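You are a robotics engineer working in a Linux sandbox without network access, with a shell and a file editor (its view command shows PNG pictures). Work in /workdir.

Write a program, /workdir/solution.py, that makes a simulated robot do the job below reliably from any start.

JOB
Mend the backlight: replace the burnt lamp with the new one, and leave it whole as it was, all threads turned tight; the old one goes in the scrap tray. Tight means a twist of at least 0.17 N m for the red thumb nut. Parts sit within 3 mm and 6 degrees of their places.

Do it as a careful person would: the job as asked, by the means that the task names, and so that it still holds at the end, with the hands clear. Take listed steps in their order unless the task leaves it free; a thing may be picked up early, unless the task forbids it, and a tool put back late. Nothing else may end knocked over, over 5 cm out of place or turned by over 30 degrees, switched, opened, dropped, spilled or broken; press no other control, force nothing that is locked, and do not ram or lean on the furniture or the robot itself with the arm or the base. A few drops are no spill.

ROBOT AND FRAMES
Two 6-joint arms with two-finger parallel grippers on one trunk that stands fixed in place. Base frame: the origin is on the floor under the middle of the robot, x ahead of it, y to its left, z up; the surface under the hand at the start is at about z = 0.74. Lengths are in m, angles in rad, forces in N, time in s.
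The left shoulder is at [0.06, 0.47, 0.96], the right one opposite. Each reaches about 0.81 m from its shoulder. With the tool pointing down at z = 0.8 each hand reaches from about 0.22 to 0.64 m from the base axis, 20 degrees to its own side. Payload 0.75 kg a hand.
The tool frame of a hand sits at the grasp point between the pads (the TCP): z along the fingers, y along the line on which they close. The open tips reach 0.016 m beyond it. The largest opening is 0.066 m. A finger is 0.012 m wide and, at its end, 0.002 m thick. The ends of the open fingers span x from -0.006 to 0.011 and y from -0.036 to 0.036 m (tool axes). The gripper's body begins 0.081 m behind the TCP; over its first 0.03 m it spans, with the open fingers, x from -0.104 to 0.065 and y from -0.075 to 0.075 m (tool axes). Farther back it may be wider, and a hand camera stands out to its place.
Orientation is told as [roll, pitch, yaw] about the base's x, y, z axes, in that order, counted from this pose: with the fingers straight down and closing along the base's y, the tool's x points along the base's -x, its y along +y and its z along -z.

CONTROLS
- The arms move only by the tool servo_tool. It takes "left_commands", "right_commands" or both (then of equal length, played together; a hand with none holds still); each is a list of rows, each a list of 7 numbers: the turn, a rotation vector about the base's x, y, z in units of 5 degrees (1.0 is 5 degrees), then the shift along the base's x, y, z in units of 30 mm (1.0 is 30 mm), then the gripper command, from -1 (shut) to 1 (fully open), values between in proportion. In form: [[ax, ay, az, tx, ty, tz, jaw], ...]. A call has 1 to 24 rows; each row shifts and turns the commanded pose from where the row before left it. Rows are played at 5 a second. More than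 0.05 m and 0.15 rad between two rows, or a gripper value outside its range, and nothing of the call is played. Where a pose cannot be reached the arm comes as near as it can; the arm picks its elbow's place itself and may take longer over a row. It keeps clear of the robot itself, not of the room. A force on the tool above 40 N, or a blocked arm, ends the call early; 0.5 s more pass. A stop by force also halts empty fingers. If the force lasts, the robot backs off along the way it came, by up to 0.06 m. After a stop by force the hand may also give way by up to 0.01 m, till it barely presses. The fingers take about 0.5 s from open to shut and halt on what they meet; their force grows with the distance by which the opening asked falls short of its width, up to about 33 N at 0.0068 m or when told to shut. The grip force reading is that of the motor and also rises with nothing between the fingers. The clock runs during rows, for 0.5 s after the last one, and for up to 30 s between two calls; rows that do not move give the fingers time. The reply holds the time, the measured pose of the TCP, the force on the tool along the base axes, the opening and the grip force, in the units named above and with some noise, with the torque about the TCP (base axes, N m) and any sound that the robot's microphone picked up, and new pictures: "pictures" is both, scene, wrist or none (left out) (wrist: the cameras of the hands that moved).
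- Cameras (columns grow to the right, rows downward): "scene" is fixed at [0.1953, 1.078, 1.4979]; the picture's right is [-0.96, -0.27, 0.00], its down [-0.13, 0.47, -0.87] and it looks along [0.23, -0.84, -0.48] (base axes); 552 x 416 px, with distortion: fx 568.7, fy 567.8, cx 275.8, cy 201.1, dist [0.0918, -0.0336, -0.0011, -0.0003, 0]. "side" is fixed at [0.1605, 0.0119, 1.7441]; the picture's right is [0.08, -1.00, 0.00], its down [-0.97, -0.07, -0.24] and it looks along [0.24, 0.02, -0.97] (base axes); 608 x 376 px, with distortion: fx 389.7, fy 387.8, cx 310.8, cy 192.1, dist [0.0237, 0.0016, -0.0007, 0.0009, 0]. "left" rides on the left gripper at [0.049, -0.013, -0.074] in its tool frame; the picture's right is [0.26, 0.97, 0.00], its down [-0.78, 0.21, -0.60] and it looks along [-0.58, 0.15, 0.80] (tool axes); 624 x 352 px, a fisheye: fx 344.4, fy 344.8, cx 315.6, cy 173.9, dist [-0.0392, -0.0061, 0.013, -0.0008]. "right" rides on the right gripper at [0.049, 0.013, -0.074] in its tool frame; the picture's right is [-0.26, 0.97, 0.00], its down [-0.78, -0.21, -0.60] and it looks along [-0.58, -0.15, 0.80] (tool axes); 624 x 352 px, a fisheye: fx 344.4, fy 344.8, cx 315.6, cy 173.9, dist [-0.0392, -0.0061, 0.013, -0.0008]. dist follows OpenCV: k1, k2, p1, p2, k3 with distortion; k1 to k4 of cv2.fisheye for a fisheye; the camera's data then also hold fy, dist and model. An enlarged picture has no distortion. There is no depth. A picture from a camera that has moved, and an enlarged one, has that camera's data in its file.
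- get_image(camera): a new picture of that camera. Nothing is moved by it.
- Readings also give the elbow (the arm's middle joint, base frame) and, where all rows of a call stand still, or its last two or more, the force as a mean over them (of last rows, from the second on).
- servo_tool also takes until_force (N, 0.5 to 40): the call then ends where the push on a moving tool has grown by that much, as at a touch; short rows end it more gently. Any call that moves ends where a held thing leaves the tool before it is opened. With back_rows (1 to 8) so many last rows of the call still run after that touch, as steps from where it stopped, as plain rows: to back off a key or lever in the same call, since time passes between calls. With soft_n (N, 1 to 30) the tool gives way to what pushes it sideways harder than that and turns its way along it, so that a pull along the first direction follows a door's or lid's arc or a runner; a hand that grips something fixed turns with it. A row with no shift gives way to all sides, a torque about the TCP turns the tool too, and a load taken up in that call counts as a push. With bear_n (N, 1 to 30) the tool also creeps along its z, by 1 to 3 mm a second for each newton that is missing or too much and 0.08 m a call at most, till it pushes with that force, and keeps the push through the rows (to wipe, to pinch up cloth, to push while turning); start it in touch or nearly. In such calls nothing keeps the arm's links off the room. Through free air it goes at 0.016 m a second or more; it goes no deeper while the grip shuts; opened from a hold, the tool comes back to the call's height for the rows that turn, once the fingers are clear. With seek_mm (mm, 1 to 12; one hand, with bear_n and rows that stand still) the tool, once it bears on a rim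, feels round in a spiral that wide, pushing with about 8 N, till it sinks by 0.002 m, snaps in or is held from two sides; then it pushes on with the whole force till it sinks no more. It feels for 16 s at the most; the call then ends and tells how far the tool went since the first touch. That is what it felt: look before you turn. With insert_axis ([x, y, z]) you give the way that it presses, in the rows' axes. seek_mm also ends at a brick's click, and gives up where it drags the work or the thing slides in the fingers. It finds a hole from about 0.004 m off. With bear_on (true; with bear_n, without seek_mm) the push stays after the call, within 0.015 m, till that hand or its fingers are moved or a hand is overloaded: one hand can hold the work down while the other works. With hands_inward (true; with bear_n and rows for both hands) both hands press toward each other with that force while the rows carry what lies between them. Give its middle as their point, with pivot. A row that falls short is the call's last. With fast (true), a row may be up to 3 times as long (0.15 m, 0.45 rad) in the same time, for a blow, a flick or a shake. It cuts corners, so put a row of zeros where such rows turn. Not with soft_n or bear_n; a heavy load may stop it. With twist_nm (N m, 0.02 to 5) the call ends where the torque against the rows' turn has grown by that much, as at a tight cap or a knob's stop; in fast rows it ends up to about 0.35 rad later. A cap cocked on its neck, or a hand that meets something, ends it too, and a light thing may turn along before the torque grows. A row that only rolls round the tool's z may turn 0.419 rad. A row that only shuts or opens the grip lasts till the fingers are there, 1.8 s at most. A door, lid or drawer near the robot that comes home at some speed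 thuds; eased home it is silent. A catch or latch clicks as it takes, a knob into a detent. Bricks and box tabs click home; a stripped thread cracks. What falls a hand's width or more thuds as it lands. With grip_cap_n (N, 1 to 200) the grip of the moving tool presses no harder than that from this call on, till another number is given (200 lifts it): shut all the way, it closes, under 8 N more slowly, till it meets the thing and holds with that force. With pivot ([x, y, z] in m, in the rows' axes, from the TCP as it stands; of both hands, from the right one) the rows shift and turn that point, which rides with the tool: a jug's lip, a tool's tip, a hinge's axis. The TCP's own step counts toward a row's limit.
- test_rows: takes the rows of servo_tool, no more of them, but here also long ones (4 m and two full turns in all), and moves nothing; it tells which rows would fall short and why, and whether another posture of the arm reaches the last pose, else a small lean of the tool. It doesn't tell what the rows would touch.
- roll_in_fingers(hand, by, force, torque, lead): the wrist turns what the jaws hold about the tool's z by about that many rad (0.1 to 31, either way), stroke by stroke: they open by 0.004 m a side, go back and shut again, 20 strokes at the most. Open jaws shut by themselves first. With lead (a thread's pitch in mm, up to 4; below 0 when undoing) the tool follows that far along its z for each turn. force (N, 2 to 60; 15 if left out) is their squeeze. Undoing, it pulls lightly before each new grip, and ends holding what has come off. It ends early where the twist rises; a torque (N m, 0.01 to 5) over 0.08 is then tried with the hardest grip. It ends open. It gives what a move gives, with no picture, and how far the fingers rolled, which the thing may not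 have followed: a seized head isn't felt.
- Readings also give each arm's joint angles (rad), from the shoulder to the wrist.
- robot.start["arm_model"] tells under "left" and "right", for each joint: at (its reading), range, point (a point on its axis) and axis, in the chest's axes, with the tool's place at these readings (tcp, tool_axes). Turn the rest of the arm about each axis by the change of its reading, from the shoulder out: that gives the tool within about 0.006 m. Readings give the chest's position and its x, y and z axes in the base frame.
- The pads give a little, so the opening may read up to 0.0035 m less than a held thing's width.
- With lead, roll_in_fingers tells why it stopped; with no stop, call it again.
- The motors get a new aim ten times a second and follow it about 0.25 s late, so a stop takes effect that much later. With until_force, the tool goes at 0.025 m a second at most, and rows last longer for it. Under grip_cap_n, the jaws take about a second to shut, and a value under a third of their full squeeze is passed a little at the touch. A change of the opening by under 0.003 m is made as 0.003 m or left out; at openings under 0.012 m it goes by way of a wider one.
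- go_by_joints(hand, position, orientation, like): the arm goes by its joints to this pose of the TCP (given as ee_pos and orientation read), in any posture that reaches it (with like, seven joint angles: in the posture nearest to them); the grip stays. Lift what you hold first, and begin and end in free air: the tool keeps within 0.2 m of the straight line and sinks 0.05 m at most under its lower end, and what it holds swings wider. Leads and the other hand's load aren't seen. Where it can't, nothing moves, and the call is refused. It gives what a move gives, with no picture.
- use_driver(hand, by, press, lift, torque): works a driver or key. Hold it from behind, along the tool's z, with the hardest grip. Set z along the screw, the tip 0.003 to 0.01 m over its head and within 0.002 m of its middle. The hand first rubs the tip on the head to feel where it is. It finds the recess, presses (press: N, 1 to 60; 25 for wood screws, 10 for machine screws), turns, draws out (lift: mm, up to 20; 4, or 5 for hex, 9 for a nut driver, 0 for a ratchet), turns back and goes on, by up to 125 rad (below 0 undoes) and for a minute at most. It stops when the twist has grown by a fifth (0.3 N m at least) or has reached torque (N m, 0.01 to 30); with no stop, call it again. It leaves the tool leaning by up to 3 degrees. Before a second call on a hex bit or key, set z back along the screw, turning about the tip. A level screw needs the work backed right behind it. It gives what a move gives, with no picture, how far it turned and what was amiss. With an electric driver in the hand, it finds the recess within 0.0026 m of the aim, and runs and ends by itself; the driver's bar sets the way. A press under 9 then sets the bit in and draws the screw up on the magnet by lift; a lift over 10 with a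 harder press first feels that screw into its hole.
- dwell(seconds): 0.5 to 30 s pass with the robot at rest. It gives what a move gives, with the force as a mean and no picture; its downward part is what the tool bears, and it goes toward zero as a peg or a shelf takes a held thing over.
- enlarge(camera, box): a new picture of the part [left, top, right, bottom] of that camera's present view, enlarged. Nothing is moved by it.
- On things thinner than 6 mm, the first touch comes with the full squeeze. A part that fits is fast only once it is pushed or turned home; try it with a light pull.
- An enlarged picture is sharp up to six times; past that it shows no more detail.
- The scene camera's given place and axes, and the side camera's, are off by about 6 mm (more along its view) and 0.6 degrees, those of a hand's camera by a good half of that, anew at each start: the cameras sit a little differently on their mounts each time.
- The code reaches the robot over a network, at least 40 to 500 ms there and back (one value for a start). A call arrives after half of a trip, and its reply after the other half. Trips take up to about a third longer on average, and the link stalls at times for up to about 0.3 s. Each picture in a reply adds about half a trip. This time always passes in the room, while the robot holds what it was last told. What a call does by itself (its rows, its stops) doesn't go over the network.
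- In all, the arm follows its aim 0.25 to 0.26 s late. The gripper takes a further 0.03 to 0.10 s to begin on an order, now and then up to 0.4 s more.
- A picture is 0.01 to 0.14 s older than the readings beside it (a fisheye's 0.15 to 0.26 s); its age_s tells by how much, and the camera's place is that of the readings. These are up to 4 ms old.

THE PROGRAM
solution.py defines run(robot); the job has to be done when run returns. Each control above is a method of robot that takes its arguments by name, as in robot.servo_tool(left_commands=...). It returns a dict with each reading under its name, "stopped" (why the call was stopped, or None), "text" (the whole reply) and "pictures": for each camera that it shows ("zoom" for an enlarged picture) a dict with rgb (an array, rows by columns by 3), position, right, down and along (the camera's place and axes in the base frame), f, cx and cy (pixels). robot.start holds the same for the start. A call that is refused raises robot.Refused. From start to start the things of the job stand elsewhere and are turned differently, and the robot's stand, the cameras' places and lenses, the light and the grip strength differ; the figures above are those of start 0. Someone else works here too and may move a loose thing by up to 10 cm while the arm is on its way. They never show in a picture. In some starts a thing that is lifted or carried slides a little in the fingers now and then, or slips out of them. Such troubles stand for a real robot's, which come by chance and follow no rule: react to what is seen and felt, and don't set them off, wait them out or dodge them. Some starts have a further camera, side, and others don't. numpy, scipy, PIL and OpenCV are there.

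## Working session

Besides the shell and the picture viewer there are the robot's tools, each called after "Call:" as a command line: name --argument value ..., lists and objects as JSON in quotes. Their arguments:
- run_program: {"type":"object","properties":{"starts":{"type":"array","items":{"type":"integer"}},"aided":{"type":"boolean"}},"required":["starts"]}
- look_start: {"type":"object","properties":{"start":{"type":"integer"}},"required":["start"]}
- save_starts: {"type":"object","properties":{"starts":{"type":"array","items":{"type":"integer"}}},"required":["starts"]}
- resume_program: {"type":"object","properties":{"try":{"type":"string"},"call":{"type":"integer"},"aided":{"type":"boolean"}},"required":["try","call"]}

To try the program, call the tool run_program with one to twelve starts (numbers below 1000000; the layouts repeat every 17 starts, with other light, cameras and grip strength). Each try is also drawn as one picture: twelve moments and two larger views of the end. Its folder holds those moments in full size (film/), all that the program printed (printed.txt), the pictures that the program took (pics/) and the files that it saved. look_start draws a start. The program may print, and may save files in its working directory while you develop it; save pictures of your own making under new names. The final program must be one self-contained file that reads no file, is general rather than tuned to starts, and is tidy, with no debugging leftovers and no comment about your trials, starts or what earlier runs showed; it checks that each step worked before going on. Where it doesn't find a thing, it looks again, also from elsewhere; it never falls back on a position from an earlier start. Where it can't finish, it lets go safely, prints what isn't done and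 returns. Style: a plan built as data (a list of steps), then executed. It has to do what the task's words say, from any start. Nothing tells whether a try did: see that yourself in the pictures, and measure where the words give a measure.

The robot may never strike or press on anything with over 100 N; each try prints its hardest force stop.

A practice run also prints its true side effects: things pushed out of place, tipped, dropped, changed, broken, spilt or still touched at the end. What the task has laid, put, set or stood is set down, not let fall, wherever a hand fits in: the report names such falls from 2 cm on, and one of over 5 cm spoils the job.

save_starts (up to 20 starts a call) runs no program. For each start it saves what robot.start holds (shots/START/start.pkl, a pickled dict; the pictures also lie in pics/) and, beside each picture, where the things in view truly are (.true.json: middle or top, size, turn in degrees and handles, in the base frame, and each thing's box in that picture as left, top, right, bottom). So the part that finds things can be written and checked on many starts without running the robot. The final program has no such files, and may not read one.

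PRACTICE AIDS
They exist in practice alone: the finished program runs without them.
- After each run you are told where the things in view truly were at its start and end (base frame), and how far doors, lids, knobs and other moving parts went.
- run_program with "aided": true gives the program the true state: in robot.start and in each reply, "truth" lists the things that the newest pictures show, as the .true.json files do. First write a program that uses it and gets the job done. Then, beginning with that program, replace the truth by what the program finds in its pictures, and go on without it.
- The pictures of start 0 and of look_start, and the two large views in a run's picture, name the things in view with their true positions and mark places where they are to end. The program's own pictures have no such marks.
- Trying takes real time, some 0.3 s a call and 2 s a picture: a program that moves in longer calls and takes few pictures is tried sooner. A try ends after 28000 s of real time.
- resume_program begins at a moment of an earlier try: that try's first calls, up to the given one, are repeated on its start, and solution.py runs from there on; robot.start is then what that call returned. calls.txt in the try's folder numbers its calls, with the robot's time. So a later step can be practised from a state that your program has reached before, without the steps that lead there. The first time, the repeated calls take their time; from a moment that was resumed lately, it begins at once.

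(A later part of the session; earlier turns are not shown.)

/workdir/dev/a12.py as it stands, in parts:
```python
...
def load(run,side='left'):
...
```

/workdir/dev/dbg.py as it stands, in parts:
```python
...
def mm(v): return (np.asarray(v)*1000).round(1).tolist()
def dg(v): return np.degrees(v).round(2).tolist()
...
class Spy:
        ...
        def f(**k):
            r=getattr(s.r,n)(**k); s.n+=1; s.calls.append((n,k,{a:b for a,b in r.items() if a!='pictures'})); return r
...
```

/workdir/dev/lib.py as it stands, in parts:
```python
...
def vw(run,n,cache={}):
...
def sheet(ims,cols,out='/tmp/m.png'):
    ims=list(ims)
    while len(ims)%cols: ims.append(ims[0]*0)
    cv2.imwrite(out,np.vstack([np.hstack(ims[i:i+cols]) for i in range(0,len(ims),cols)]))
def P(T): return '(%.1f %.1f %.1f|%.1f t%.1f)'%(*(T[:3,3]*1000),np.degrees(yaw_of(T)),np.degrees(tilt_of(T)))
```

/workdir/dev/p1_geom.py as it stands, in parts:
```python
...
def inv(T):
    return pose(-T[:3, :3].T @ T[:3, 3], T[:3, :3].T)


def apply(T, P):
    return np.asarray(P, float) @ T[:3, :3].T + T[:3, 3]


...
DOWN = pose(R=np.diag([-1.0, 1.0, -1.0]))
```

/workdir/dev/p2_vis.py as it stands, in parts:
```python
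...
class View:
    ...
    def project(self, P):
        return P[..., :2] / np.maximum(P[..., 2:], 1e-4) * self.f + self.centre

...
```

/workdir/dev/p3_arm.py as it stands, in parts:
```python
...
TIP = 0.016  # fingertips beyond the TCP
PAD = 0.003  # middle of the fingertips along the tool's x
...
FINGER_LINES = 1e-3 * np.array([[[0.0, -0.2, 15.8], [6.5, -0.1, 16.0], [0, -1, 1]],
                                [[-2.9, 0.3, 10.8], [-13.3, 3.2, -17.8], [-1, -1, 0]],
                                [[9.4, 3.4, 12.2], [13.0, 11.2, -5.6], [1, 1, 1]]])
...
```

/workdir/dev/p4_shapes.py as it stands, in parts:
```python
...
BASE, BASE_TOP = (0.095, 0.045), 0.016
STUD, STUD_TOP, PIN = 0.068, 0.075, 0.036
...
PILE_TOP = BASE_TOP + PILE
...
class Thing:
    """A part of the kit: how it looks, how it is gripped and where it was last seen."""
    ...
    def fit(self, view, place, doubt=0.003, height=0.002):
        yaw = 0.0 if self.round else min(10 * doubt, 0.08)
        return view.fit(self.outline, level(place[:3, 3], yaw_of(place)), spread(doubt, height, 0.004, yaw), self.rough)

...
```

Call:
run_program --starts '[0,4,9]' --aided true

```text
start 0: the program ran to its end; ended at 1175 s after 996 calls; force stops 0; side effects: none; picture: runs/035_start0/film.png
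truly, at the start (base frame, m): new lamp middle [0.317, -0.018, 0.753], turned 122.0 degrees; white reflector middle [0.475, 0.14, 0.774], turned -90.0 degrees; blue diffuser frame middle [0.475, 0.14, 0.788], turned -90.0 degrees; opal pane middle [0.475, 0.14, 0.796], turned -90.0 degrees; wooden field frame middle [0.475, 0.14, 0.806], turned -90.0 degrees; red thumb nut middle [0.475, 0.208, 0.819], turned -90.0 degrees; red thumb nut middle [0.475, 0.072, 0.819], turned -90.0 degrees; scrap tray top [0.52, -0.095, 0.752], turned 90.0 degrees; scrap tray middle [0.52, -0.095, 0.76], turned -90.0 degrees; backlight base middle [0.475, 0.14, 0.786], turned -90.0 degrees; repair kit board middle [0.45, 0.14, 0.748], turned -90.0 degrees
truly, at the end (base frame, m): new lamp middle [0.475, 0.141, 0.769], turned 90.0 degrees; white reflector middle [0.476, 0.141, 0.774], turned -90.0 degrees; blue diffuser frame middle [0.476, 0.141, 0.788], turned -90.0 degrees; opal pane middle [0.476, 0.141, 0.796], turned -90.0 degrees; wooden field frame middle [0.476, 0.141, 0.806], turned -90.0 degrees; red thumb nut middle [0.475, 0.209, 0.819], turned -68.0 degrees; red thumb nut middle [0.476, 0.073, 0.819], turned -155.0 degrees; burnt lamp middle [0.52, -0.097, 0.757], turned -90.0 degrees; scrap tray top [0.52, -0.095, 0.752], turned 90.0 degrees; repair kit board middle [0.45, 0.14, 0.748], turned -90.0 degrees; backlight base middle [0.476, 0.141, 0.786], turned -89.0 degrees; scrap tray middle [0.52, -0.095, 0.76], turned -90.0 degrees
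65 press pile of frames from [0.1, -0.4, -13.7] to [0.4, 0.1, -0.7] [-0.07, 0.02, -0.04] F [ 1.3 -0.9  1.3]
   #466 press pile of frames from [0.4, 0.1, -12.7] to [0.7, -0.7, -1.0] [-0.03, 0.07, 0.14] F [ 1.4 -0.7  0.8]
   #467 press pile of frames from [0.7, -0.7, -13.0] to [0.6, -0.5, -0.7] [-0.08, -0.05, -0.21] F [ 0.7 -0.4  1. ]
   #468 press pile of frames from [0.6, -0.5, -12.7] to [0.5, -0.5, -0.9] [-0.17, -0.18, 0.25] F [ 0.5 -0.9  1.7]
   #469 press pile of frames from [0.5, -0.5, -10.9] to [0.1, -0.1, -1.2] [0.11, 0.01, -0.16] F [ 0.  -1.6  1.2]
   #470 press pile of frames from [0.1, -0.1, -7.2] to [0.2, -0.9, 0.4] [-0.12, -0.19, 0.3] F [-2.4  0.9  6.5]
== 12 #475 put the near thumb nut on its stud
   #501 press thumb nut from [0.1, 0.4, -12.4] to [-1.8, 1.4, -6.7] [0.38, 0.54, 0.27] F [-3.9  3.3 11.5]
   #525 press thumb nut from [0.1, 0.2, -8.2] to [-2.1, 0.8, -4.4] [0.03, -0.07, 0.04] F [-0.6  0.7  9.6]
   #548 press thumb nut from [-0.9, 0.4, -9.2] to [-1.7, 0.9, -6.1] [0.09, 0.11, 0.19] F [-0.1  0.2  8.6]
   #576 press thumb nut from [-0.7, 0.6, -9.1] to [-2.8, 1.6, -4.4] [0.11, 0.14, -0.21] F [ 3.2 -1.2 12. ]
   #604 press thumb nut from [-0.3, 0.4, -8.8] to [-3.4, 1.5, -4.8] [-0.01, -0.01, -0.01] F [ 3.7 -2.7 12. ]
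   #621 press thumb nut from [-0.4, 0.4, -9.0] to [-2.0, 0.9, -4.3] [0.1, 0.06, 0.03] F [ 0.4 -0.6 14.5]
  !! #624 Failed('the thumb nut does not go on its stud') at [('put_on_nut', 1319)]
   #630 press thumb nut from [-3.3, 0.5, -15.3] to [-2.5, 2.1, -1.9] [0.15, 0.49, -0.29] F [-4.3  4.3 18.3]
   #667 press thumb nut from [0.1, 0.4, -11.8] to [-1.6, 0.3, -5.5] [0.41, 0.52, -0.27] F [-2.2  1.6 12.2]
   #680 press thumb nut from [0.4, 0.3, -8.4] to [-0.2, 0.5, -3.9] [0.25, 0.2, 0.45] F [-2.9  1.9  8.4]
h5.3 == 13 #687 screw it down tight
h6.1 h6.2 h5.4 h4.4 h3.6 h2.7 h1.8 h0.9 wind 2.8>-2.17 True tz0.24 lag0.013
== 14 #784 put the far thumb nut on its stud
   #816 press thumb nut from [-0.1, -0.5, -12.3] to [-0.7, -0.4, -5.2] [0.11, 0.05, -0.17] F [-2.5  2.8  7.8]
   #827 press thumb nut from [-0.2, 0.4, -8.7] to [0.1, 0.1, 0.3] [-0.06, -0.13, -0.01] F [-6.5  7.5  1.3]
h6.6 == 15 #834 screw it down tight
h5.6 h5.7 h4.7 h3.8 h2.9 h2.1 h1.2 wind 2.8>-2.80 False tz0.05 lag-0.005
h0.3 wind 2.8>-2.80 False tz0.10 lag0.004
h-0.5 wind 2.8>2.20 True tz0.27 lag0.014
== 16 #949 check the near thumb nut again
h0.6 h0.3 wind 2.8>2.41 True tz0.29 lag0.015
== 17 #965 slide the backlight back to its place
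== 18 #992 clear the hands
done #996

start 4: the program ran to its end; ended at 213 s after 166 calls; force stops 0; side effects: lb base was pushed out of place; picture: runs/035_start4/film.png
truly, at the start (base frame, m): new lamp middle [0.524, 0.116, 0.753], turned 85.0 degrees; white reflector middle [0.425, 0.14, 0.774], turned -90.0 degrees; blue diffuser frame middle [0.425, 0.14, 0.788], turned -90.0 degrees; opal pane middle [0.425, 0.14, 0.796], turned -90.0 degrees; wooden field frame middle [0.425, 0.14, 0.806], turned -90.0 degrees; red thumb nut middle [0.425, 0.208, 0.819], turned -90.0 degrees; red thumb nut middle [0.425, 0.072, 0.819], turned -90.0 degrees; scrap tray top [0.47, -0.095, 0.752], turned 90.0 degrees; scrap tray middle [0.47, -0.095, 0.76], turned -90.0 degrees; backlight base middle [0.425, 0.14, 0.786], turned -90.0 degrees; repair kit board middle [0.4, 0.14, 0.748], turned -90.0 degrees; backlight leaflet middle [0.675, 0.18, 0.873], turned -90.0 degrees
truly, at the end (base frame, m): new lamp middle [0.307, 0.152, 0.753], turned 2.0 degrees; white reflector middle [0.457, 0.227, 0.774], turned 39.0 degrees; blue diffuser frame middle [0.457, 0.227, 0.788], turned 39.0 degrees; opal pane middle [0.457, 0.227, 0.796], turned 39.0 degrees; wooden field frame middle [0.457, 0.227, 0.806], turned 39.0 degrees; red thumb nut middle [0.404, 0.185, 0.819], turned 39.0 degrees; red thumb nut middle [0.51, 0.269, 0.819], turned 39.0 degrees; scrap tray top [0.47, -0.095, 0.752], turned 90.0 degrees; backlight base middle [0.457, 0.227, 0.786], turned 39.0 degrees; repair kit board middle [0.4, 0.14, 0.748], turned -90.0 degrees; backlight leaflet middle [0.675, 0.18, 0.873], turned -90.0 degrees; scrap tray middle [0.47, -0.095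, 0.76], turned -90.0 degrees
== 0 #0 find the backlight
== 1 #11 calibrate the arms
== 2 #31 find the other things
== 3 #70 lay out the work
   home (432.9 147.0 748.0|-92.2 t0.0) work (424.6 151.9 748.0|-92.2 t0.0) shelf (433.3 371.7 756.0|-92.3 t0.0) new (535.6 124.0 748.7|82.3 t0.1) tray (476.6 -89.4 748.0|88.0 t0.0) rails (403.3 372.9 748.0|177.7 t0.0)
== 4 #70 lay the new lamp ready
   #90 in hand new lamp [-1.3, -3.0, 1.3] [-0.11, -0.42, -1.57] 0.9 207 w 0.0332
   #96 press new lamp from [-1.6, -1.4, -13.1] to [-2.0, 0.0, -0.9] [0.07, -0.06, -0.23] F [-4.5  6.8 16.3]
== 5 #101 draw the backlight within easy reach
== 6 #131 take off the near thumb nut
h0.4 h0.2   !! #151 Stopped('the left hand was stopped: stopped in row 11 (left hand): the arm was blocked; the commanded pose is now the measured one') at [('take_off_nut', 1210), ('stroke', 1197), ('roll', 622), ('drive', 520), ('play', 502)]
   #162 sight l backlight (420.7 148.8 749.2|-92.0 t0.3) 0.05 10
  !! #162 Failed('the backlight is not where it was') at [('take_off_nut', 1205), ('straddle', 1187), ('_n', 1484), ('nut_height', 1171), ('_s', 1464), ('sight', 967)]
GAVE UP

start 9: the program ran to its end; ended at 1319 s after 845 calls; force stops 0; side effects: none; picture: runs/035_start9/film.png
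truly, at the start (base frame, m): new lamp middle [0.346, 0.06, 0.753], turned -17.0 degrees; white reflector middle [0.475, 0.09, 0.774], turned -90.0 degrees; blue diffuser frame middle [0.475, 0.09, 0.788], turned -90.0 degrees; opal pane middle [0.475, 0.09, 0.796], turned -90.0 degrees; wooden field frame middle [0.475, 0.09, 0.806], turned -90.0 degrees; red thumb nut middle [0.475, 0.158, 0.819], turned -90.0 degrees; red thumb nut middle [0.475, 0.022, 0.819], turned -90.0 degrees; scrap tray top [0.377, -0.158, 0.752], turned -70.0 degrees; backlight base middle [0.475, 0.09, 0.786], turned -90.0 degrees; scrap tray middle [0.377, -0.158, 0.76], turned 110.0 degrees; repair kit board middle [0.45, 0.09, 0.748], turned -90.0 degrees; backlight leaflet middle [0.739, 0.056, 0.873], turned -92.0 degrees
truly, at the end (base frame, m): new lamp middle [0.474, 0.09, 0.769], turned -90.0 degrees; white reflector middle [0.475, 0.09, 0.774], turned -90.0 degrees; blue diffuser frame middle [0.475, 0.09, 0.788], turned -90.0 degrees; opal pane middle [0.475, 0.09, 0.796], turned -90.0 degrees; wooden field frame middle [0.475, 0.09, 0.806], turned -90.0 degrees; red thumb nut middle [0.474, 0.158, 0.819], turned -107.0 degrees; red thumb nut middle [0.475, 0.022, 0.819], turned -107.0 degrees; burnt lamp middle [0.379, -0.156, 0.757], turned -71.0 degrees; scrap tray top [0.377, -0.158, 0.752], turned -70.0 degrees; scrap tray middle [0.377, -0.158, 0.76], turned 110.0 degrees; repair kit board middle [0.45, 0.09, 0.748], turned -90.0 degrees; backlight base middle [0.475, 0.09, 0.786], turned -90.0 degrees
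2]
== 7 #209 take off the far thumb nut
h0.4 h0.1 h1.0 h1.8 h2.7 h3.5 h4.5 h5.4 h5.5 h5.8    #296 press thumb nut from [-0.7, 0.8, -16.7] to [-0.2, 1.0, 1.1] [0.18, 0.05, 0.33] F [-2.7  5.4  4.7]
== 8 #301 lift the frames off the studs
   #322 press pile of frames from [0.8, -0.7, -15.8] to [-0.3, 0.5, 0.0] [0.11, 0.32, -0.02] F [-0.1  0.3  4.8]
== 9 #327 put the burnt lamp in the scrap tray
   #349 press burnt lamp from [-0.5, 1.7, -17.1] to [-0.3, 0.8, 2.4] [0.06, 0.05, -0.08] F [-0.3  0.8  5.3]
   #380 press burnt lamp from [-0.7, -0.4, -15.4] to [-1.4, -0.5, -0.3] [-0.08, 0.26, 0.08] F [-3.2 -2.6 10.5]
   #385 sight r burnt lamp (385.8 -160.3 752.9|-69.5 t0.0) 0.75 127
== 10 #385 set the new lamp on its pins
   #433 press new lamp from [0.1, 0.2, -12.4] to [0.3, 0.4, 0.8] [0.29, 0.29, -0.08] F [-6.9  6.3  6. ]
== 11 #438 put the frames back on the studs
   #472 press pile of frames from [-0.1, -0.5, -13.8] to [-0.1, 0.7, -1.0] [0.05, -0.15, 0.04] F [0.7 0.7 1.2]
   #473 press pile of frames from [-0.1, 0.7, -13.0] to [-0.5, 0.6, -2.1] [0.25, -0.12, -0.16] F [-0.7 -0.3  1.9]
   #474 press pile of frames from [-0.5, 0.6, -14.1] to [0.0, 0.9, -1.7] [-0.08, -0.0, -0.24] F [-0.5  1.   0.9]
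   #475 press pile of frames from [0.0, 0.9, -13.7] to [-0.2, 0.9, -1.6] [-0.12, -0.02, -0.24] F [-0.2 -0.3  1.4]
   #476 press pile of frames from [-0.2, 0.9, -11.6] to [-0.4, 0.8, -1.5] [-0.13, -0.03, -0.24] F [-0.2 -0.2  2.7]
   #477 press pile of frames from [-0.4, 0.8, -7.5] to [-0.3, 0.7, 0.4] [-0.14, -0.04, -0.24] F [ 0.9 -0.3  5.4]
== 12 #482 put the near thumb nut on its stud
   #514 press thumb nut from [0.3, 0.1, -13.1] to [-1.4, 1.3, -6.0] [0.38, 0.62, -0.6] F [-8.   5.8  7.7]
   #526 press thumb nut from [0.1, -0.3, -8.9] to [-0.0, 0.0, -0.5] [0.07, 0.12, 0.07] F [-6.2  5.4  1.4]
h7.1 == 13 #533 screw it down tight
h5.7 h5.8 h4.9 h4.0 h3.1 h2.2 h1.3 wind 2.8>-2.80 False tz0.03 lag0.020
h0.5 wind 2.8>-2.36 True tz0.26 lag0.032
== 14 #651 put the far thumb nut on its stud
   #680 press thumb nut from [-0.3, 0.2, -12.8] to [-0.4, 1.0, -6.1] [0.45, 0.32, 0.3] F [-1.4  1.5 10. ]
   #699 press thumb nut from [-0.4, 0.9, -9.8] to [0.2, 0.1, -0.8] [0.02, -0.11, 0.03] F [-7.   7.8 -0.1]
h6.9 == 15 #706 screw it down tight
h5.5 h5.7 h5.1 h4.2 h3.5 h2.5 h1.7 h0.8 wind 2.8>-2.70 True tz0.24 lag0.038
== 16 #793 check the near thumb nut again
h0.1 h-0.1 wind 2.8>2.35 True tz0.24 lag0.033
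== 17 #820 slide the backlight back to its place
== 18 #841 clear the hands
done #845
```

```bash
cd /workdir; python3 - <<'EOF'
import pickle,numpy as np
s,c=pickle.load(open('runs/035_start4/calls.pkl','rb'))
for i,(n,k,r) in enumerate(c):
    if 136<=i<=153 and n=='servo_tool' and 'left_commands' in k: 
        R=np.array(k['left_commands']); print(i+1,len(R),R[:,:6].sum(0).round(2),round(R[0,6],2),r['left_ee_pos'],r['left_ft_force'],r['left_ft_torque'],r['left_joint angles'][6],r['left_gripper_width'],r['left_gripper_force'],r['stopped'])
for d in ('035_start0','035_start9','028_start12'):
    s,c=pickle.load(open('runs/'+d+'/calls.pkl','rb'))
    print(d,[(i+1,r['left_ft_force'][2],r['left_ft_torque'][2],r['left_gripper_force']) for i,(n,k,r) in enumerate(c) if n=='servo_tool' and 'left_commands' in k and np.array(k['left_commands'])[:,2].sum()>50 and k['left_commands'][0][6]<-0.9][:3])
EOF
head -30 runs/035_start0/printed.txt
```

```text
137 1 [-0.15 -0.23  0.03 -0.27 -0.13 -0.34] 0.15 [0.417, 0.208, 0.8462] [3.6, -2.6, 0.7] [0.06, 0.16, 0.06] -2.721 0.038 0.0 None
138 1 [-0.06 -0.01 -0.08  0.05  0.04 -0.01] 0.15 [0.4176, 0.2086, 0.8454] [2.9, -3.0, 1.1] [0.18, 0.11, -0.01] -2.733 0.038 0.3 None
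139 1 [-0.02 -0.01  0.13 -0.   -0.    0.  ] 0.15 [0.4176, 0.2087, 0.8452] [2.7, -1.9, 2.0] [0.14, 0.09, -0.1] -2.723 0.038 0.1 None
140 1 [ 0.01  0.   -0.14  0.   -0.   -0.  ] 0.15 [0.4173, 0.2088, 0.8446] [2.4, -2.6, 1.2] [0.18, 0.11, -0.02] -2.733 0.038 0.1 None
141 1 [-0.01 -0.    0.14 -0.   -0.    0.  ] 0.15 [0.4172, 0.2089, 0.8444] [4.3, -3.0, 1.5] [0.19, 0.12, -0.06] -2.723 0.038 0.1 None
142 1 [ 0.01  0.   -0.14 -0.   -0.   -0.  ] 0.15 [0.417, 0.2091, 0.8439] [3.6, -2.2, 0.6] [0.16, 0.09, -0.06] -2.733 0.038 0.0 None
143 1 [ 0.01  0.    0.13 -0.    0.01  0.  ] 0.15 [0.4169, 0.2092, 0.8438] [3.0, -3.1, 0.2] [0.09, -0.02, -0.07] -2.724 0.038 0.0 None
144 1 [ 0.01  0.   -0.14 -0.    0.   -0.  ] 0.15 [0.4166, 0.2093, 0.8436] [3.4, -3.5, 0.9] [0.15, 0.07, 0.0] -2.735 0.038 0.1 None
145 1 [ 0.01 -0.01  0.13  0.01  0.01  0.  ] 0.15 [0.4168, 0.2097, 0.8437] [0.5, -0.5, -0.1] [0.01, -0.07, -0.06] -2.735 0.038 0.1 None
146 1 [-0.01 -0.02 -0.    0.01 -0.01  0.  ] 0.15 [0.4168, 0.2097, 0.8436] [-0.1, 0.3, 0.0] [-0.03, -0.09, -0.06] -2.735 0.038 0.2 None
147 4 [ 0.2   0.26 -0.06 -0.02  0.01 -0.86] 0.15 [0.4166, 0.21, 0.8221] [-2.0, 0.6, 2.3] [0.14, 0.17, 0.0] -2.73 0.038 0.0 None
148 1 [0. 0. 0. 0. 0. 0.] 0.15 [0.4166, 0.2101, 0.822] [-1.3, 1.5, 2.6] [0.15, 0.12, -0.02] -2.73 0.038 0.1 None
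150 3 [0. 0. 0. 0. 0. 0.] -1.0 [0.4167, 0.2102, 0.8219] [-2.5, 2.2, 2.4] [-0.23, -0.01, 0.32] -2.698 0.0316 33.1 None
151 14 [-1.8  -2.01 63.28  0.    0.    0.  ] -1.0 [0.408, 0.1878, 0.8222] [1.6, -3.3, 0.6] [-0.2, -0.1, -0.58] 0.283 0.0378 32.2 stopped in row 11 (left hand): the arm was blocked; the commanded pose is now the measured one
152 3 [0. 0. 0. 0. 0. 0.] 0.57 [0.4069, 0.185, 0.8222] [3.4, -8.1, 0.0] [0.11, 0.08, -0.1] 0.316 0.0508 0.1 None
153 5 [-0.17 -0.16  0.37  0.03 -0.05  1.61] 0.57 [0.4104, 0.197, 0.8599] [-0.4, 0.1, -4.5] [-0.17, -0.14, -0.01] 0.353 0.0515 0.1 None
154 3 [0. 0. 0. 0. 0. 0.] 1.0 [0.4107, 0.1967, 0.8613] [2.7, -2.3, -3.6] [-0.12, 0.04, 0.05] 0.358 0.0655 0.0 None
035_start0 [(149, 0.6, -0.05, 32.8), (158, 0.1, -0.08, 33.0), (166, 0.2, -0.01, 33.3)]
035_start9 [(139, 0.7, -0.08, 32.5), (146, 0.1, -0.06, 32.8), (154, 0.7, -0.06, 33.1)]
028_start12 [(168, 1.2, -0.09, 32.6), (175, 0.6, 0.01, 32.6), (181, 3.0, 0.0, 33.3)]
== 0 #0 find the backlight
== 1 #22 calibrate the arms
== 2 #42 find the other things
== 3 #70 lay out the work
   home (472.8 132.9 748.0|-86.7 t0.0) work (441.1 161.7 748.0|-86.7 t0.0) shelf (429.7 361.3 756.0|-86.7 t0.0) new (324.4 -31.3 748.7|125.9 t0.1) tray (530.3 -100.0 748.0|93.4 t0.0) rails (434.7 361.6 748.7|3.3 t0.0)
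== 4 #70 lay the new lamp ready
   #91 press new lamp from [-0.7, 1.0, -16.3] to [-1.1, 0.2, 1.4] [0.03, 0.03, -0.48] F [-1.3  0.6  4.8]
== 5 #96 draw the backlight within easy reach
== 6 #135 take off the near thumb nut
h0.4 h0.1 h0.9 h1.8 h2.7 h3.5 h4.4 h5.3 h5.9 h5.9    #220 press thumb nut from [-1.5, 4.2, -16.5] to [-1.5, 3.4, 1.0] [0.05, 0.31, 0.46] F [-1.  -0.8 12.6]
== 7 #225 take off the far thumb nut
h0.4 h0.1 h0.9 h1.8 h2.7 h3.6 h4.5 h5.3 h5.7 h5.8    #306 press thumb nut from [1.1, 1.3, -16.1] to [1.3, -0.5, 0.4] [-0.44, -0.23, 0.71] F [-4.3  6.3 11.2]
== 8 #311 lift the frames off the studs
   #331 press pile of frames from [-1.4, 2.4, -15.8] to [-1.6, 0.5, 0.7] [0.18, 0.26, -0.12] F [0.7 0.5 8.5]
== 9 #336 put the burnt lamp in the scrap tray
   #359 press burnt lamp from [-0.0, 0.1, -18.1] to [0.2, -1.0, 0.4] [-0.22, -0.02, -0.07] F [-5.9  9.5  7.6]
   #389 press burnt lamp from [1.4, 0.7, -13.9] to [-1.2, -0.3, 1.5] [-0.25, 0.23, -0.25] F [-3.  -1.9  5. ]
== 10 #394 set the new lamp on its pins
   #429 press new lamp from [-0.1, 0.3, -11.4] to [-0.2, -0.3, 0.9] [0.16, 0.22, -0.07] F [-5.3  3.8  6.6]
== 11 #434 put the frames back on the studs
   #465 press pile of frames from [0.1, -0.4, -13.7] to [0.4, 0.1, -0.7] [-0.07, 0.02, -0.04] F [ 1.3 -0.9  1.3]
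   #466 press pile of frames from [0.4, 0.1, -12.7] to [0.7, -0.7, -1.0] [-0.03, 0.07, 0.14] F [ 1.4 -0.7  0.8]
   #467 press pile of frames from [0.7, -0.7, -13.0] to [0.6, -0.5, -0.7] [-0.08, -0.05, -0.21] F [ 0.7 -0.4  1. ]
   #468 press pile of frames from [0.6, -0.5, -12.7] to [0.5, -0.5, -0.9] [-0.17, -0.18, 0.25] F [ 0.5 -0.9  1.7]
   #469 press pile of frames from [0.5, -0.5, -10.9] to [0.1, -0.1, -1.2] [0.11, 0.01, -0.16] F [ 0.  -1.6  1.2]
   #470 press pile of frames from [0.1, -0.1, -7.2] to [0.2, -0.9, 0.4] [-0.12, -0.19, 0.3] F [-2.4  0.9  6.5]
== 12 #475 put the near thumb nut on its stud
   #501 press thumb nut from [0.1, 0.4, -12.4] to [-1.8, 1.4, -6.7] [0.38, 0.54, 0.27] F [-3.9  3.3 11.5]
   #525 press thumb nut from [0.1, 0.2, -8.2] to [-2.1, 0.8, -4.4] [0.03, -0.07, 0.04] F [-0.6  0.7  9.6]
   #548 press thumb nut from [-0.9, 0.4, -9.2] to [-1.7, 0.9, -6.1] [0.09, 0.11, 0.19] F [-0.1  0.2  8.6]
```

View /workdir/runs/035_start4/film.png

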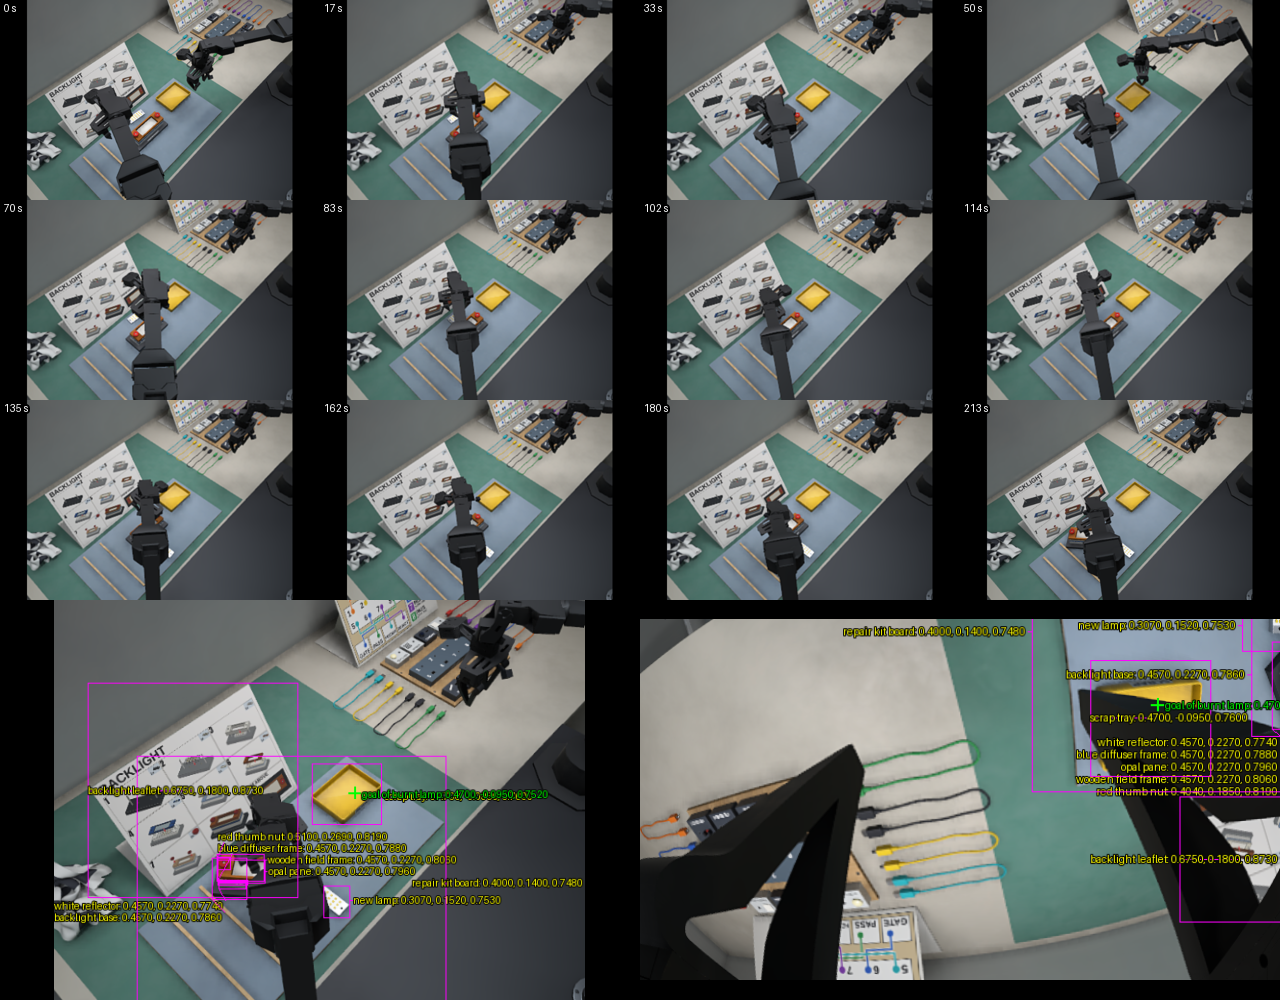

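```bash
cd /workdir; cat > dev/a25.py <<'EOF'
exec(open('/workdir/dev/lib.py').read())
import sys
run='runs/035_start0'
s,c=pickle.load(open(run+'/calls.pkl','rb'))
L={l['n']:l for l in pickle.load(open(run+'/log.pkl','rb')) if 'n' in l}
for n in sorted(L):
    if 475<n<690 or 784<n<835:
        t=c[n-1][2].get('truth',[]); l=L[n]
        nuts=[(x['centre'],x['tilt']) for x in t if 'thumb' in x['name']]; b=[x['centre']+[x['yaw']] for x in t if x['name']=='backlight base']
        tool=l['camera']@inv(l['seat'])
        print(n,nuts,b,'tool',P(tool@DOWN),'hold',mm(l['hold'][:3,3]) if l['held'] else None)
ims=[]
for n in (503,527,550,578,606,623):
    v=vw(run,n); ims.append(cv2.resize(v.rgb[...,::-1].astype(np.uint8),(640,373)))
v=vw('runs/035_start4',149); ims.append(cv2.resize(v.rgb[...,::-1].astype(np.uint8),(640,373)))
v=vw(run,682); ims.append(cv2.resize(v.rgb[...,::-1].astype(np.uint8),(640,373)))
sheet(ims,2)
EOF
python3 dev/a25.py
```

```text
479 [([0.36, 0.262, 0.755], 0), ([0.358, 0.061, 0.755], 0)] [[0.442, 0.17, 0.786, -90.0]] tool (355.6 246.7 835.3|-31.2 t0.3) hold None
483 [([0.36, 0.262, 0.755], 0), ([0.358, 0.061, 0.755], 0)] [[0.442, 0.17, 0.786, -90.0]] tool (356.5 244.8 792.8|-30.5 t0.2) hold None
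491 [([0.359, 0.26, 0.767], 1), ([0.358, 0.061, 0.755], 0)] [[0.442, 0.17, 0.786, -90.0]] tool (354.7 244.2 781.4|-30.6 t0.4) hold [4.3, -0.0, 20.3]
496 [([0.444, 0.238, 0.845], 1), ([0.358, 0.061, 0.755], 0)] [[0.442, 0.17, 0.786, -90.0]] tool (439.7 227.0 859.8|-27.1 t0.5) hold [4.7, -0.1, 20.3]
500 [([0.447, 0.244, 0.835], 0), ([0.358, 0.061, 0.755], 0)] [[0.442, 0.17, 0.786, -90.0]] tool (442.5 233.4 850.2|-27.3 t0.3) hold [5.0, -0.1, 20.3]
503 [([0.449, 0.242, 0.83], 0), ([0.358, 0.061, 0.755], 0)] [[0.442, 0.17, 0.786, -90.0]] tool (444.7 231.9 844.6|-27.3 t0.7) hold [5.0, -0.1, 20.3]
506 [([0.449, 0.241, 0.836], 1), ([0.358, 0.061, 0.755], 0)] [[0.442, 0.17, 0.786, -90.0]] tool (444.8 231.3 850.1|-27.2 t0.4) hold [3.7, 0.2, 21.9]
514 [([0.442, 0.238, 0.833], 1), ([0.358, 0.061, 0.755], 0)] [[0.442, 0.17, 0.786, -90.0]] tool (438.3 227.1 847.2|-27.4 t0.5) hold [3.9, 0.1, 21.9]
527 [([0.444, 0.237, 0.829], 4), ([0.358, 0.061, 0.755], 0)] [[0.442, 0.17, 0.786, -90.0]] tool (440.4 226.2 843.5|-27.1 t0.8) hold [4.0, 0.2, 21.9]
530 [([0.443, 0.237, 0.833], 4), ([0.358, 0.061, 0.755], 0)] [[0.442, 0.17, 0.786, -90.0]] tool (440.2 226.3 846.8|-27.0 t0.6) hold [4.9, -0.0, 20.6]
537 [([0.444, 0.238, 0.833], 4), ([0.358, 0.061, 0.755], 0)] [[0.442, 0.17, 0.786, -90.0]] tool (440.4 227.1 846.8|-27.2 t0.9) hold [5.1, -0.2, 20.6]
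550 [([0.445, 0.236, 0.83], 5), ([0.358, 0.061, 0.755], 0)] [[0.442, 0.17, 0.786, -90.0]] tool (441.8 226.0 843.9|-27.3 t1.1) hold [5.1, -0.2, 20.6]
553 [([0.446, 0.236, 0.834], 6), ([0.358, 0.061, 0.755], 0)] [[0.442, 0.17, 0.786, -90.0]] tool (442.9 225.4 848.5|-27.2 t1.0) hold [4.6, 0.1, 21.2]
565 [([0.443, 0.237, 0.834], 6), ([0.358, 0.061, 0.755], 0)] [[0.442, 0.17, 0.786, -90.0]] tool (440.1 226.6 848.1|-27.2 t1.1) hold [4.9, -0.0, 21.2]
578 [([0.446, 0.236, 0.829], 8), ([0.358, 0.061, 0.755], 0)] [[0.442, 0.17, 0.786, -90.0]] tool (442.7 225.6 843.3|-26.9 t1.6) hold [4.9, -0.1, 21.2]
581 [([0.447, 0.234, 0.834], 8), ([0.358, 0.061, 0.755], 0)] [[0.442, 0.17, 0.786, -90.0]] tool (443.8 224.2 848.5|-26.7 t1.5) hold [5.2, -0.1, 20.7]
593 [([0.443, 0.238, 0.833], 9), ([0.358, 0.061, 0.755], 0)] [[0.442, 0.17, 0.786, -90.0]] tool (439.8 226.9 846.9|-27.5 t1.3) hold [5.4, -0.2, 20.7]
606 [([0.446, 0.236, 0.829], 9), ([0.358, 0.061, 0.755], 0)] [[0.442, 0.17, 0.786, -90.0]] tool (443.4 225.4 843.3|-27.2 t1.9) hold [5.4, -0.2, 20.7]
609 [([0.448, 0.235, 0.834], 9), ([0.358, 0.061, 0.755], 0)] [[0.442, 0.17, 0.786, -90.0]] tool (445.4 224.5 848.5|-27.2 t1.8) hold [5.4, -0.1, 20.6]
617 [([0.444, 0.238, 0.833], 9), ([0.358, 0.061, 0.755], 0)] [[0.442, 0.17, 0.786, -90.0]] tool (440.8 227.7 847.1|-27.2 t1.8) hold [5.6, -0.2, 20.6]
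623 [([0.445, 0.237, 0.828], 12), ([0.358, 0.061, 0.755], 0)] [[0.442, 0.17, 0.786, -90.0]] tool (441.9 226.4 841.7|-27.1 t2.2) hold [5.6, -0.1, 20.6]
629 [([0.364, 0.244, 0.769], 12), ([0.358, 0.061, 0.755], 0)] [[0.442, 0.17, 0.786, -90.0]] tool (361.2 228.7 782.5|-30.2 t2.5) hold [6.7, -0.3, 19.0]
635 [([0.362, 0.242, 0.755], 0), ([0.358, 0.061, 0.755], 0)] [[0.442, 0.17, 0.786, -90.0]] tool (360.4 226.2 826.7|-29.5 t2.2) hold None
643 [([0.362, 0.242, 0.755], 0), ([0.358, 0.061, 0.755], 0)] [[0.442, 0.17, 0.786, -90.0]] tool (360.7 226.9 835.9|-0.3 t0.4) hold None
647 [([0.362, 0.242, 0.755], 0), ([0.358, 0.061, 0.755], 0)] [[0.442, 0.17, 0.786, -90.0]] tool (359.5 226.7 792.8|0.1 t0.2) hold None
657 [([0.363, 0.241, 0.769], 0), ([0.358, 0.061, 0.755], 0)] [[0.442, 0.17, 0.786, -90.0]] tool (358.8 227.2 781.5|0.5 t0.4) hold [3.3, 0.0, 19.5]
662 [([0.445, 0.237, 0.846], 1), ([0.358, 0.061, 0.755], 0)] [[0.442, 0.17, 0.786, -90.0]] tool (440.6 229.0 858.5|3.0 t0.5) hold [3.3, -0.0, 19.5]
666 [([0.443, 0.245, 0.836], 1), ([0.358, 0.061, 0.755], 0)] [[0.442, 0.17, 0.786, -90.0]] tool (438.3 236.3 848.8|2.9 t0.5) hold [3.6, 0.0, 19.5]
669 [([0.445, 0.244, 0.83], 1), ([0.358, 0.061, 0.755], 0)] [[0.442, 0.17, 0.786, -90.0]] tool (440.2 235.6 842.6|3.0 t0.8) hold [3.5, -0.1, 19.5]
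672 [([0.445, 0.245, 0.833], 1), ([0.358, 0.061, 0.755], 0)] [[0.442, 0.17, 0.786, -90.0]] tool (440.1 236.0 845.3|3.0 t0.5) hold [2.8, 0.2, 20.2]
678 [([0.442, 0.237, 0.833], 1), ([0.358, 0.061, 0.755], 0)] [[0.442, 0.17, 0.786, -90.0]] tool (438.2 228.7 845.8|2.5 t1.1) hold [3.1, 0.1, 20.2]
682 [([0.443, 0.238, 0.826], 1), ([0.358, 0.061, 0.755], 0)] [[0.442, 0.17, 0.786, -90.0]] tool (438.7 229.2 838.4|2.3 t1.1) hold [3.1, 0.0, 20.2]
687 [([0.442, 0.238, 0.825], 0), ([0.358, 0.061, 0.755], 0)] [[0.442, 0.17, 0.786, -90.0]] tool (438.2 228.1 897.3|2.7 t1.3) hold None
789 [([0.443, 0.238, 0.819], 0), ([0.358, 0.061, 0.755], 0)] [[0.442, 0.17, 0.786, -90.0]] tool (364.2 46.4 835.2|-15.5 t0.2) hold None
793 [([0.443, 0.238, 0.819], 0), ([0.358, 0.061, 0.755], 0)] [[0.442, 0.17, 0.786, -90.0]] tool (364.8 46.3 791.6|-15.9 t0.1) hold None
801 [([0.443, 0.238, 0.819], 0), ([0.358, 0.061, 0.77], 0)] [[0.442, 0.17, 0.786, -90.0]] tool (364.2 46.2 784.1|-15.8 t0.2) hold [3.5, 0.0, 20.8]
806 [([0.443, 0.238, 0.819], 0), ([0.443, 0.102, 0.846], 0)] [[0.442, 0.17, 0.786, -90.0]] tool (445.8 92.0 859.7|-27.2 t0.5) hold [3.6, 0.1, 20.8]
813 [([0.443, 0.238, 0.819], 0), ([0.446, 0.108, 0.837], 1)] [[0.442, 0.17, 0.786, -90.0]] tool (448.4 97.8 850.8|-27.8 t0.4) hold [3.8, 0.1, 20.8]
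818 [([0.443, 0.238, 0.819], 0), ([0.446, 0.108, 0.83], 0)] [[0.442, 0.17, 0.786, -90.0]] tool (448.6 97.9 843.8|-27.3 t0.3) hold [3.7, 0.1, 20.8]
821 [([0.443, 0.238, 0.819], 0), ([0.446, 0.108, 0.836], 1)] [[0.442, 0.17, 0.786, -90.0]] tool (448.5 97.7 849.7|-27.3 t0.5) hold [3.5, 0.1, 20.8]
826 [([0.443, 0.238, 0.819], 0), ([0.442, 0.101, 0.834], 1)] [[0.442, 0.17, 0.786, -90.0]] tool (444.9 91.6 847.5|-27.5 t1.1) hold [3.7, 0.2, 20.8]
829 [([0.443, 0.238, 0.819], 0), ([0.442, 0.102, 0.825], 0)] [[0.442, 0.17, 0.786, -90.0]] tool (444.9 91.6 838.7|-27.4 t0.4) hold [3.7, 0.1, 20.8]
834 [([0.443, 0.238, 0.819], 0), ([0.441, 0.102, 0.825], 0)] [[0.442, 0.17, 0.786, -90.0]] tool (444.5 91.7 899.6|-27.5 t0.5) hold None
```

View /tmp/m.png

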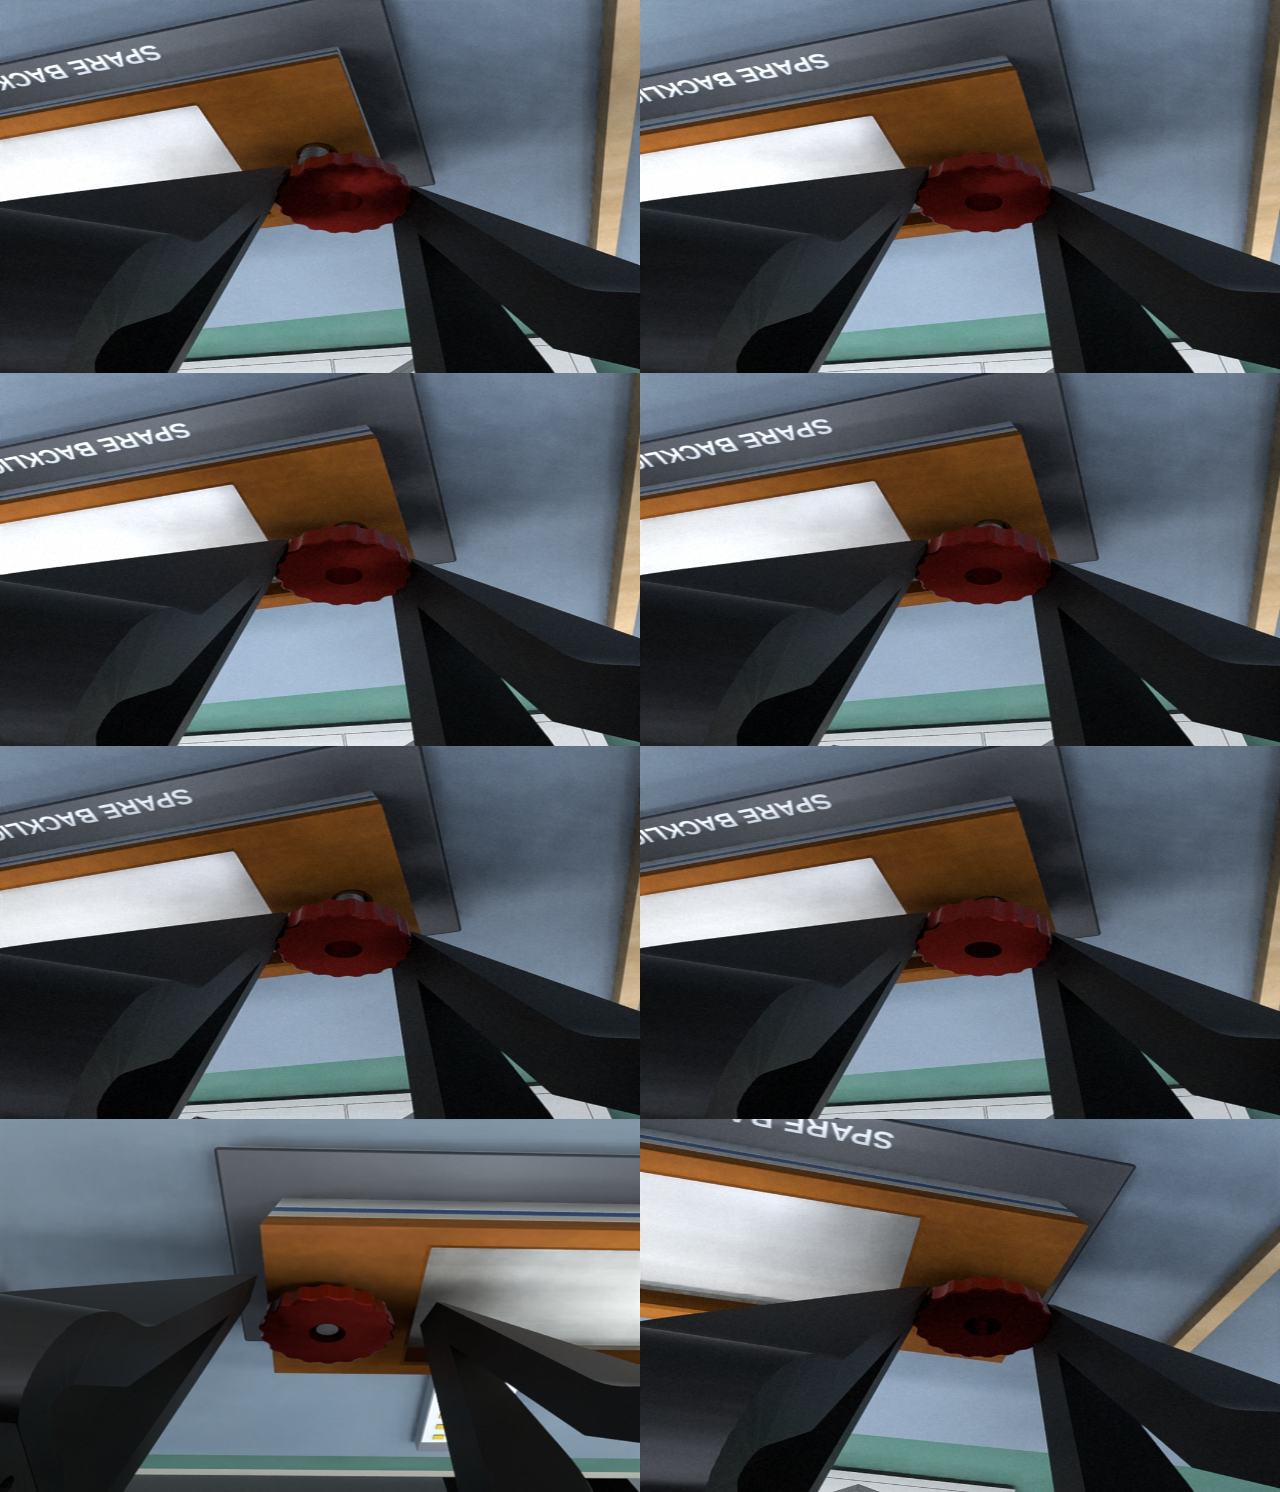

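```bash
cd /workdir; cat > dev/a26.py <<'EOF'
exec(open('/workdir/dev/lib.py').read())
for run,ns in (('runs/035_start4',[149]),('runs/035_start0',range(140,200)),('runs/035_start9',range(135,185))):
    L={l['n']:l for l in pickle.load(open(run+'/log.pkl','rb')) if 'n' in l}
    S=pickle.load(open(run+'/state_6.pkl','rb'))['S']; B=S['base']['place']
    print(run,'seat err',mm(S['left']['errors'][9:12]),dg(S['left']['errors'][12:15]),'sd',mm(np.sqrt(np.diag(S['left']['doubt']))[9:15]))
    t=Thing('b',whole_outline,brown,BASE,PILE_TOP)
    for n in ns:
        if n in L:
            v=vw(run,n); f=t.fit(v,B,0.002); tool=v.camera@inv(L[n]['seat']); 
            print(n,'tips over frame',mm(apply(inv(f.place)@tool,(PAD,0,TIP))-[-STUD,0,PILE_TOP]),P(f.place),round(f.share,2))
EOF
python3 dev/a26.py
```

```text
runs/035_start4 seat err [0.7, 2.3, 3.7] [0.2, 0.02, 0.9] sd [0.2, 0.2, 0.2, 1.4, 1.5, 1.3]
149 tips over frame [0.7, 3.6, 2.2] (420.7 148.8 749.2|-92.0 t0.3) 0.96
runs/035_start0 seat err [-1.1, 0.2, 4.6] [0.05, 0.16, -0.04] sd [0.2, 0.2, 0.2, 1.4, 1.4, 1.1]
140 tips over frame [1.9, 2.0, 40.1] (439.0 161.6 747.6|-86.8 t0.0) 1.0
144 tips over frame [2.2, 4.7, 5.4] (438.9 161.5 747.7|-86.8 t0.0) 1.0
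153 tips over frame [0.5, 1.4, 2.6] (438.9 161.4 747.9|-86.7 t0.1) 0.99
162 tips over frame [1.9, 4.0, 5.1] (439.1 161.6 747.8|-86.7 t0.0) 1.0
170 tips over frame [2.2, 3.8, 6.5] (439.0 161.7 748.0|-86.7 t0.0) 1.0
178 tips over frame [1.6, 1.9, 7.0] (439.1 161.6 747.8|-86.7 t0.0) 1.0
187 tips over frame [1.6, 3.5, 7.7] (439.0 161.7 747.9|-86.8 t0.0) 1.0
193 tips over frame [1.5, 4.5, 8.3] (438.9 161.7 747.9|-86.7 t0.0) 1.0
runs/035_start9 seat err [-4.0, 1.3, 0.0] [-0.62, -0.14, -0.19] sd [0.2, 0.2, 0.2, 1.4, 1.5, 1.2]
135 tips over frame [1.5, 3.4, 6.3] (416.2 142.9 747.5|-89.1 t0.1) 0.99
143 tips over frame [0.1, 2.5, 3.7] (416.1 143.2 747.8|-88.9 t0.1) 1.0
150 tips over frame [2.0, 3.6, 6.0] (416.0 143.2 747.6|-89.0 t0.1) 1.0
158 tips over frame [0.7, 2.3, 5.9] (416.2 143.3 747.8|-88.9 t0.1) 0.99
164 tips over frame [0.6, 2.7, 6.1] (416.1 143.3 747.8|-88.9 t0.1) 1.0
170 tips over frame [0.1, 3.0, 6.5] (416.1 143.4 747.8|-88.9 t0.1) 1.0
176 tips over frame [0.3, 2.8, 6.7] (416.1 143.4 747.7|-88.9 t0.1) 0.99
182 tips over frame [0.2, 2.3, 7.1] (416.0 143.5 747.7|-88.9 t0.1) 1.0
```

```bash
cd /workdir; cat > dev/a27.py <<'EOF'
exec(open('/workdir/dev/lib.py').read())
v=vw('runs/035_start4',149); print(v.rgb.shape,v.f,v.centre,v.meta['width'])
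im=v.rgb[...,::-1].astype(np.uint8).copy(); im=np.clip(im*1.6,0,255).astype(np.uint8)
for side in (-1,1):
    for line in FINGER_LINES:
        Pp=(line[:2]+[0,v.meta['width']/2,0])*[1,side,1]; uv=v.project(apply(inv(v.meta['seat']),Pp)); cv2.line(im,tuple(uv[0].round().astype(int)),tuple(uv[1].round().astype(int)),(0,255,0),1)
cv2.imwrite('/tmp/m.png',im)
print(v.camera.round(3)); print(v.meta['seat'].round(3))
EOF
python3 dev/a27.py
```

```text
(624, 624, 3) 486.3 [324.2 401.1] 0.038
[[-0.007 -0.804 -0.595  0.47 ]
 [-1.     0.013 -0.005  0.217]
 [ 0.012  0.595 -0.804  0.903]
 [ 0.     0.     0.     1.   ]]
[[ 0.244 -0.782 -0.574  0.045]
 [ 0.97   0.191  0.153 -0.011]
 [-0.01  -0.594  0.805 -0.072]
 [ 0.     0.     0.     1.   ]]
```

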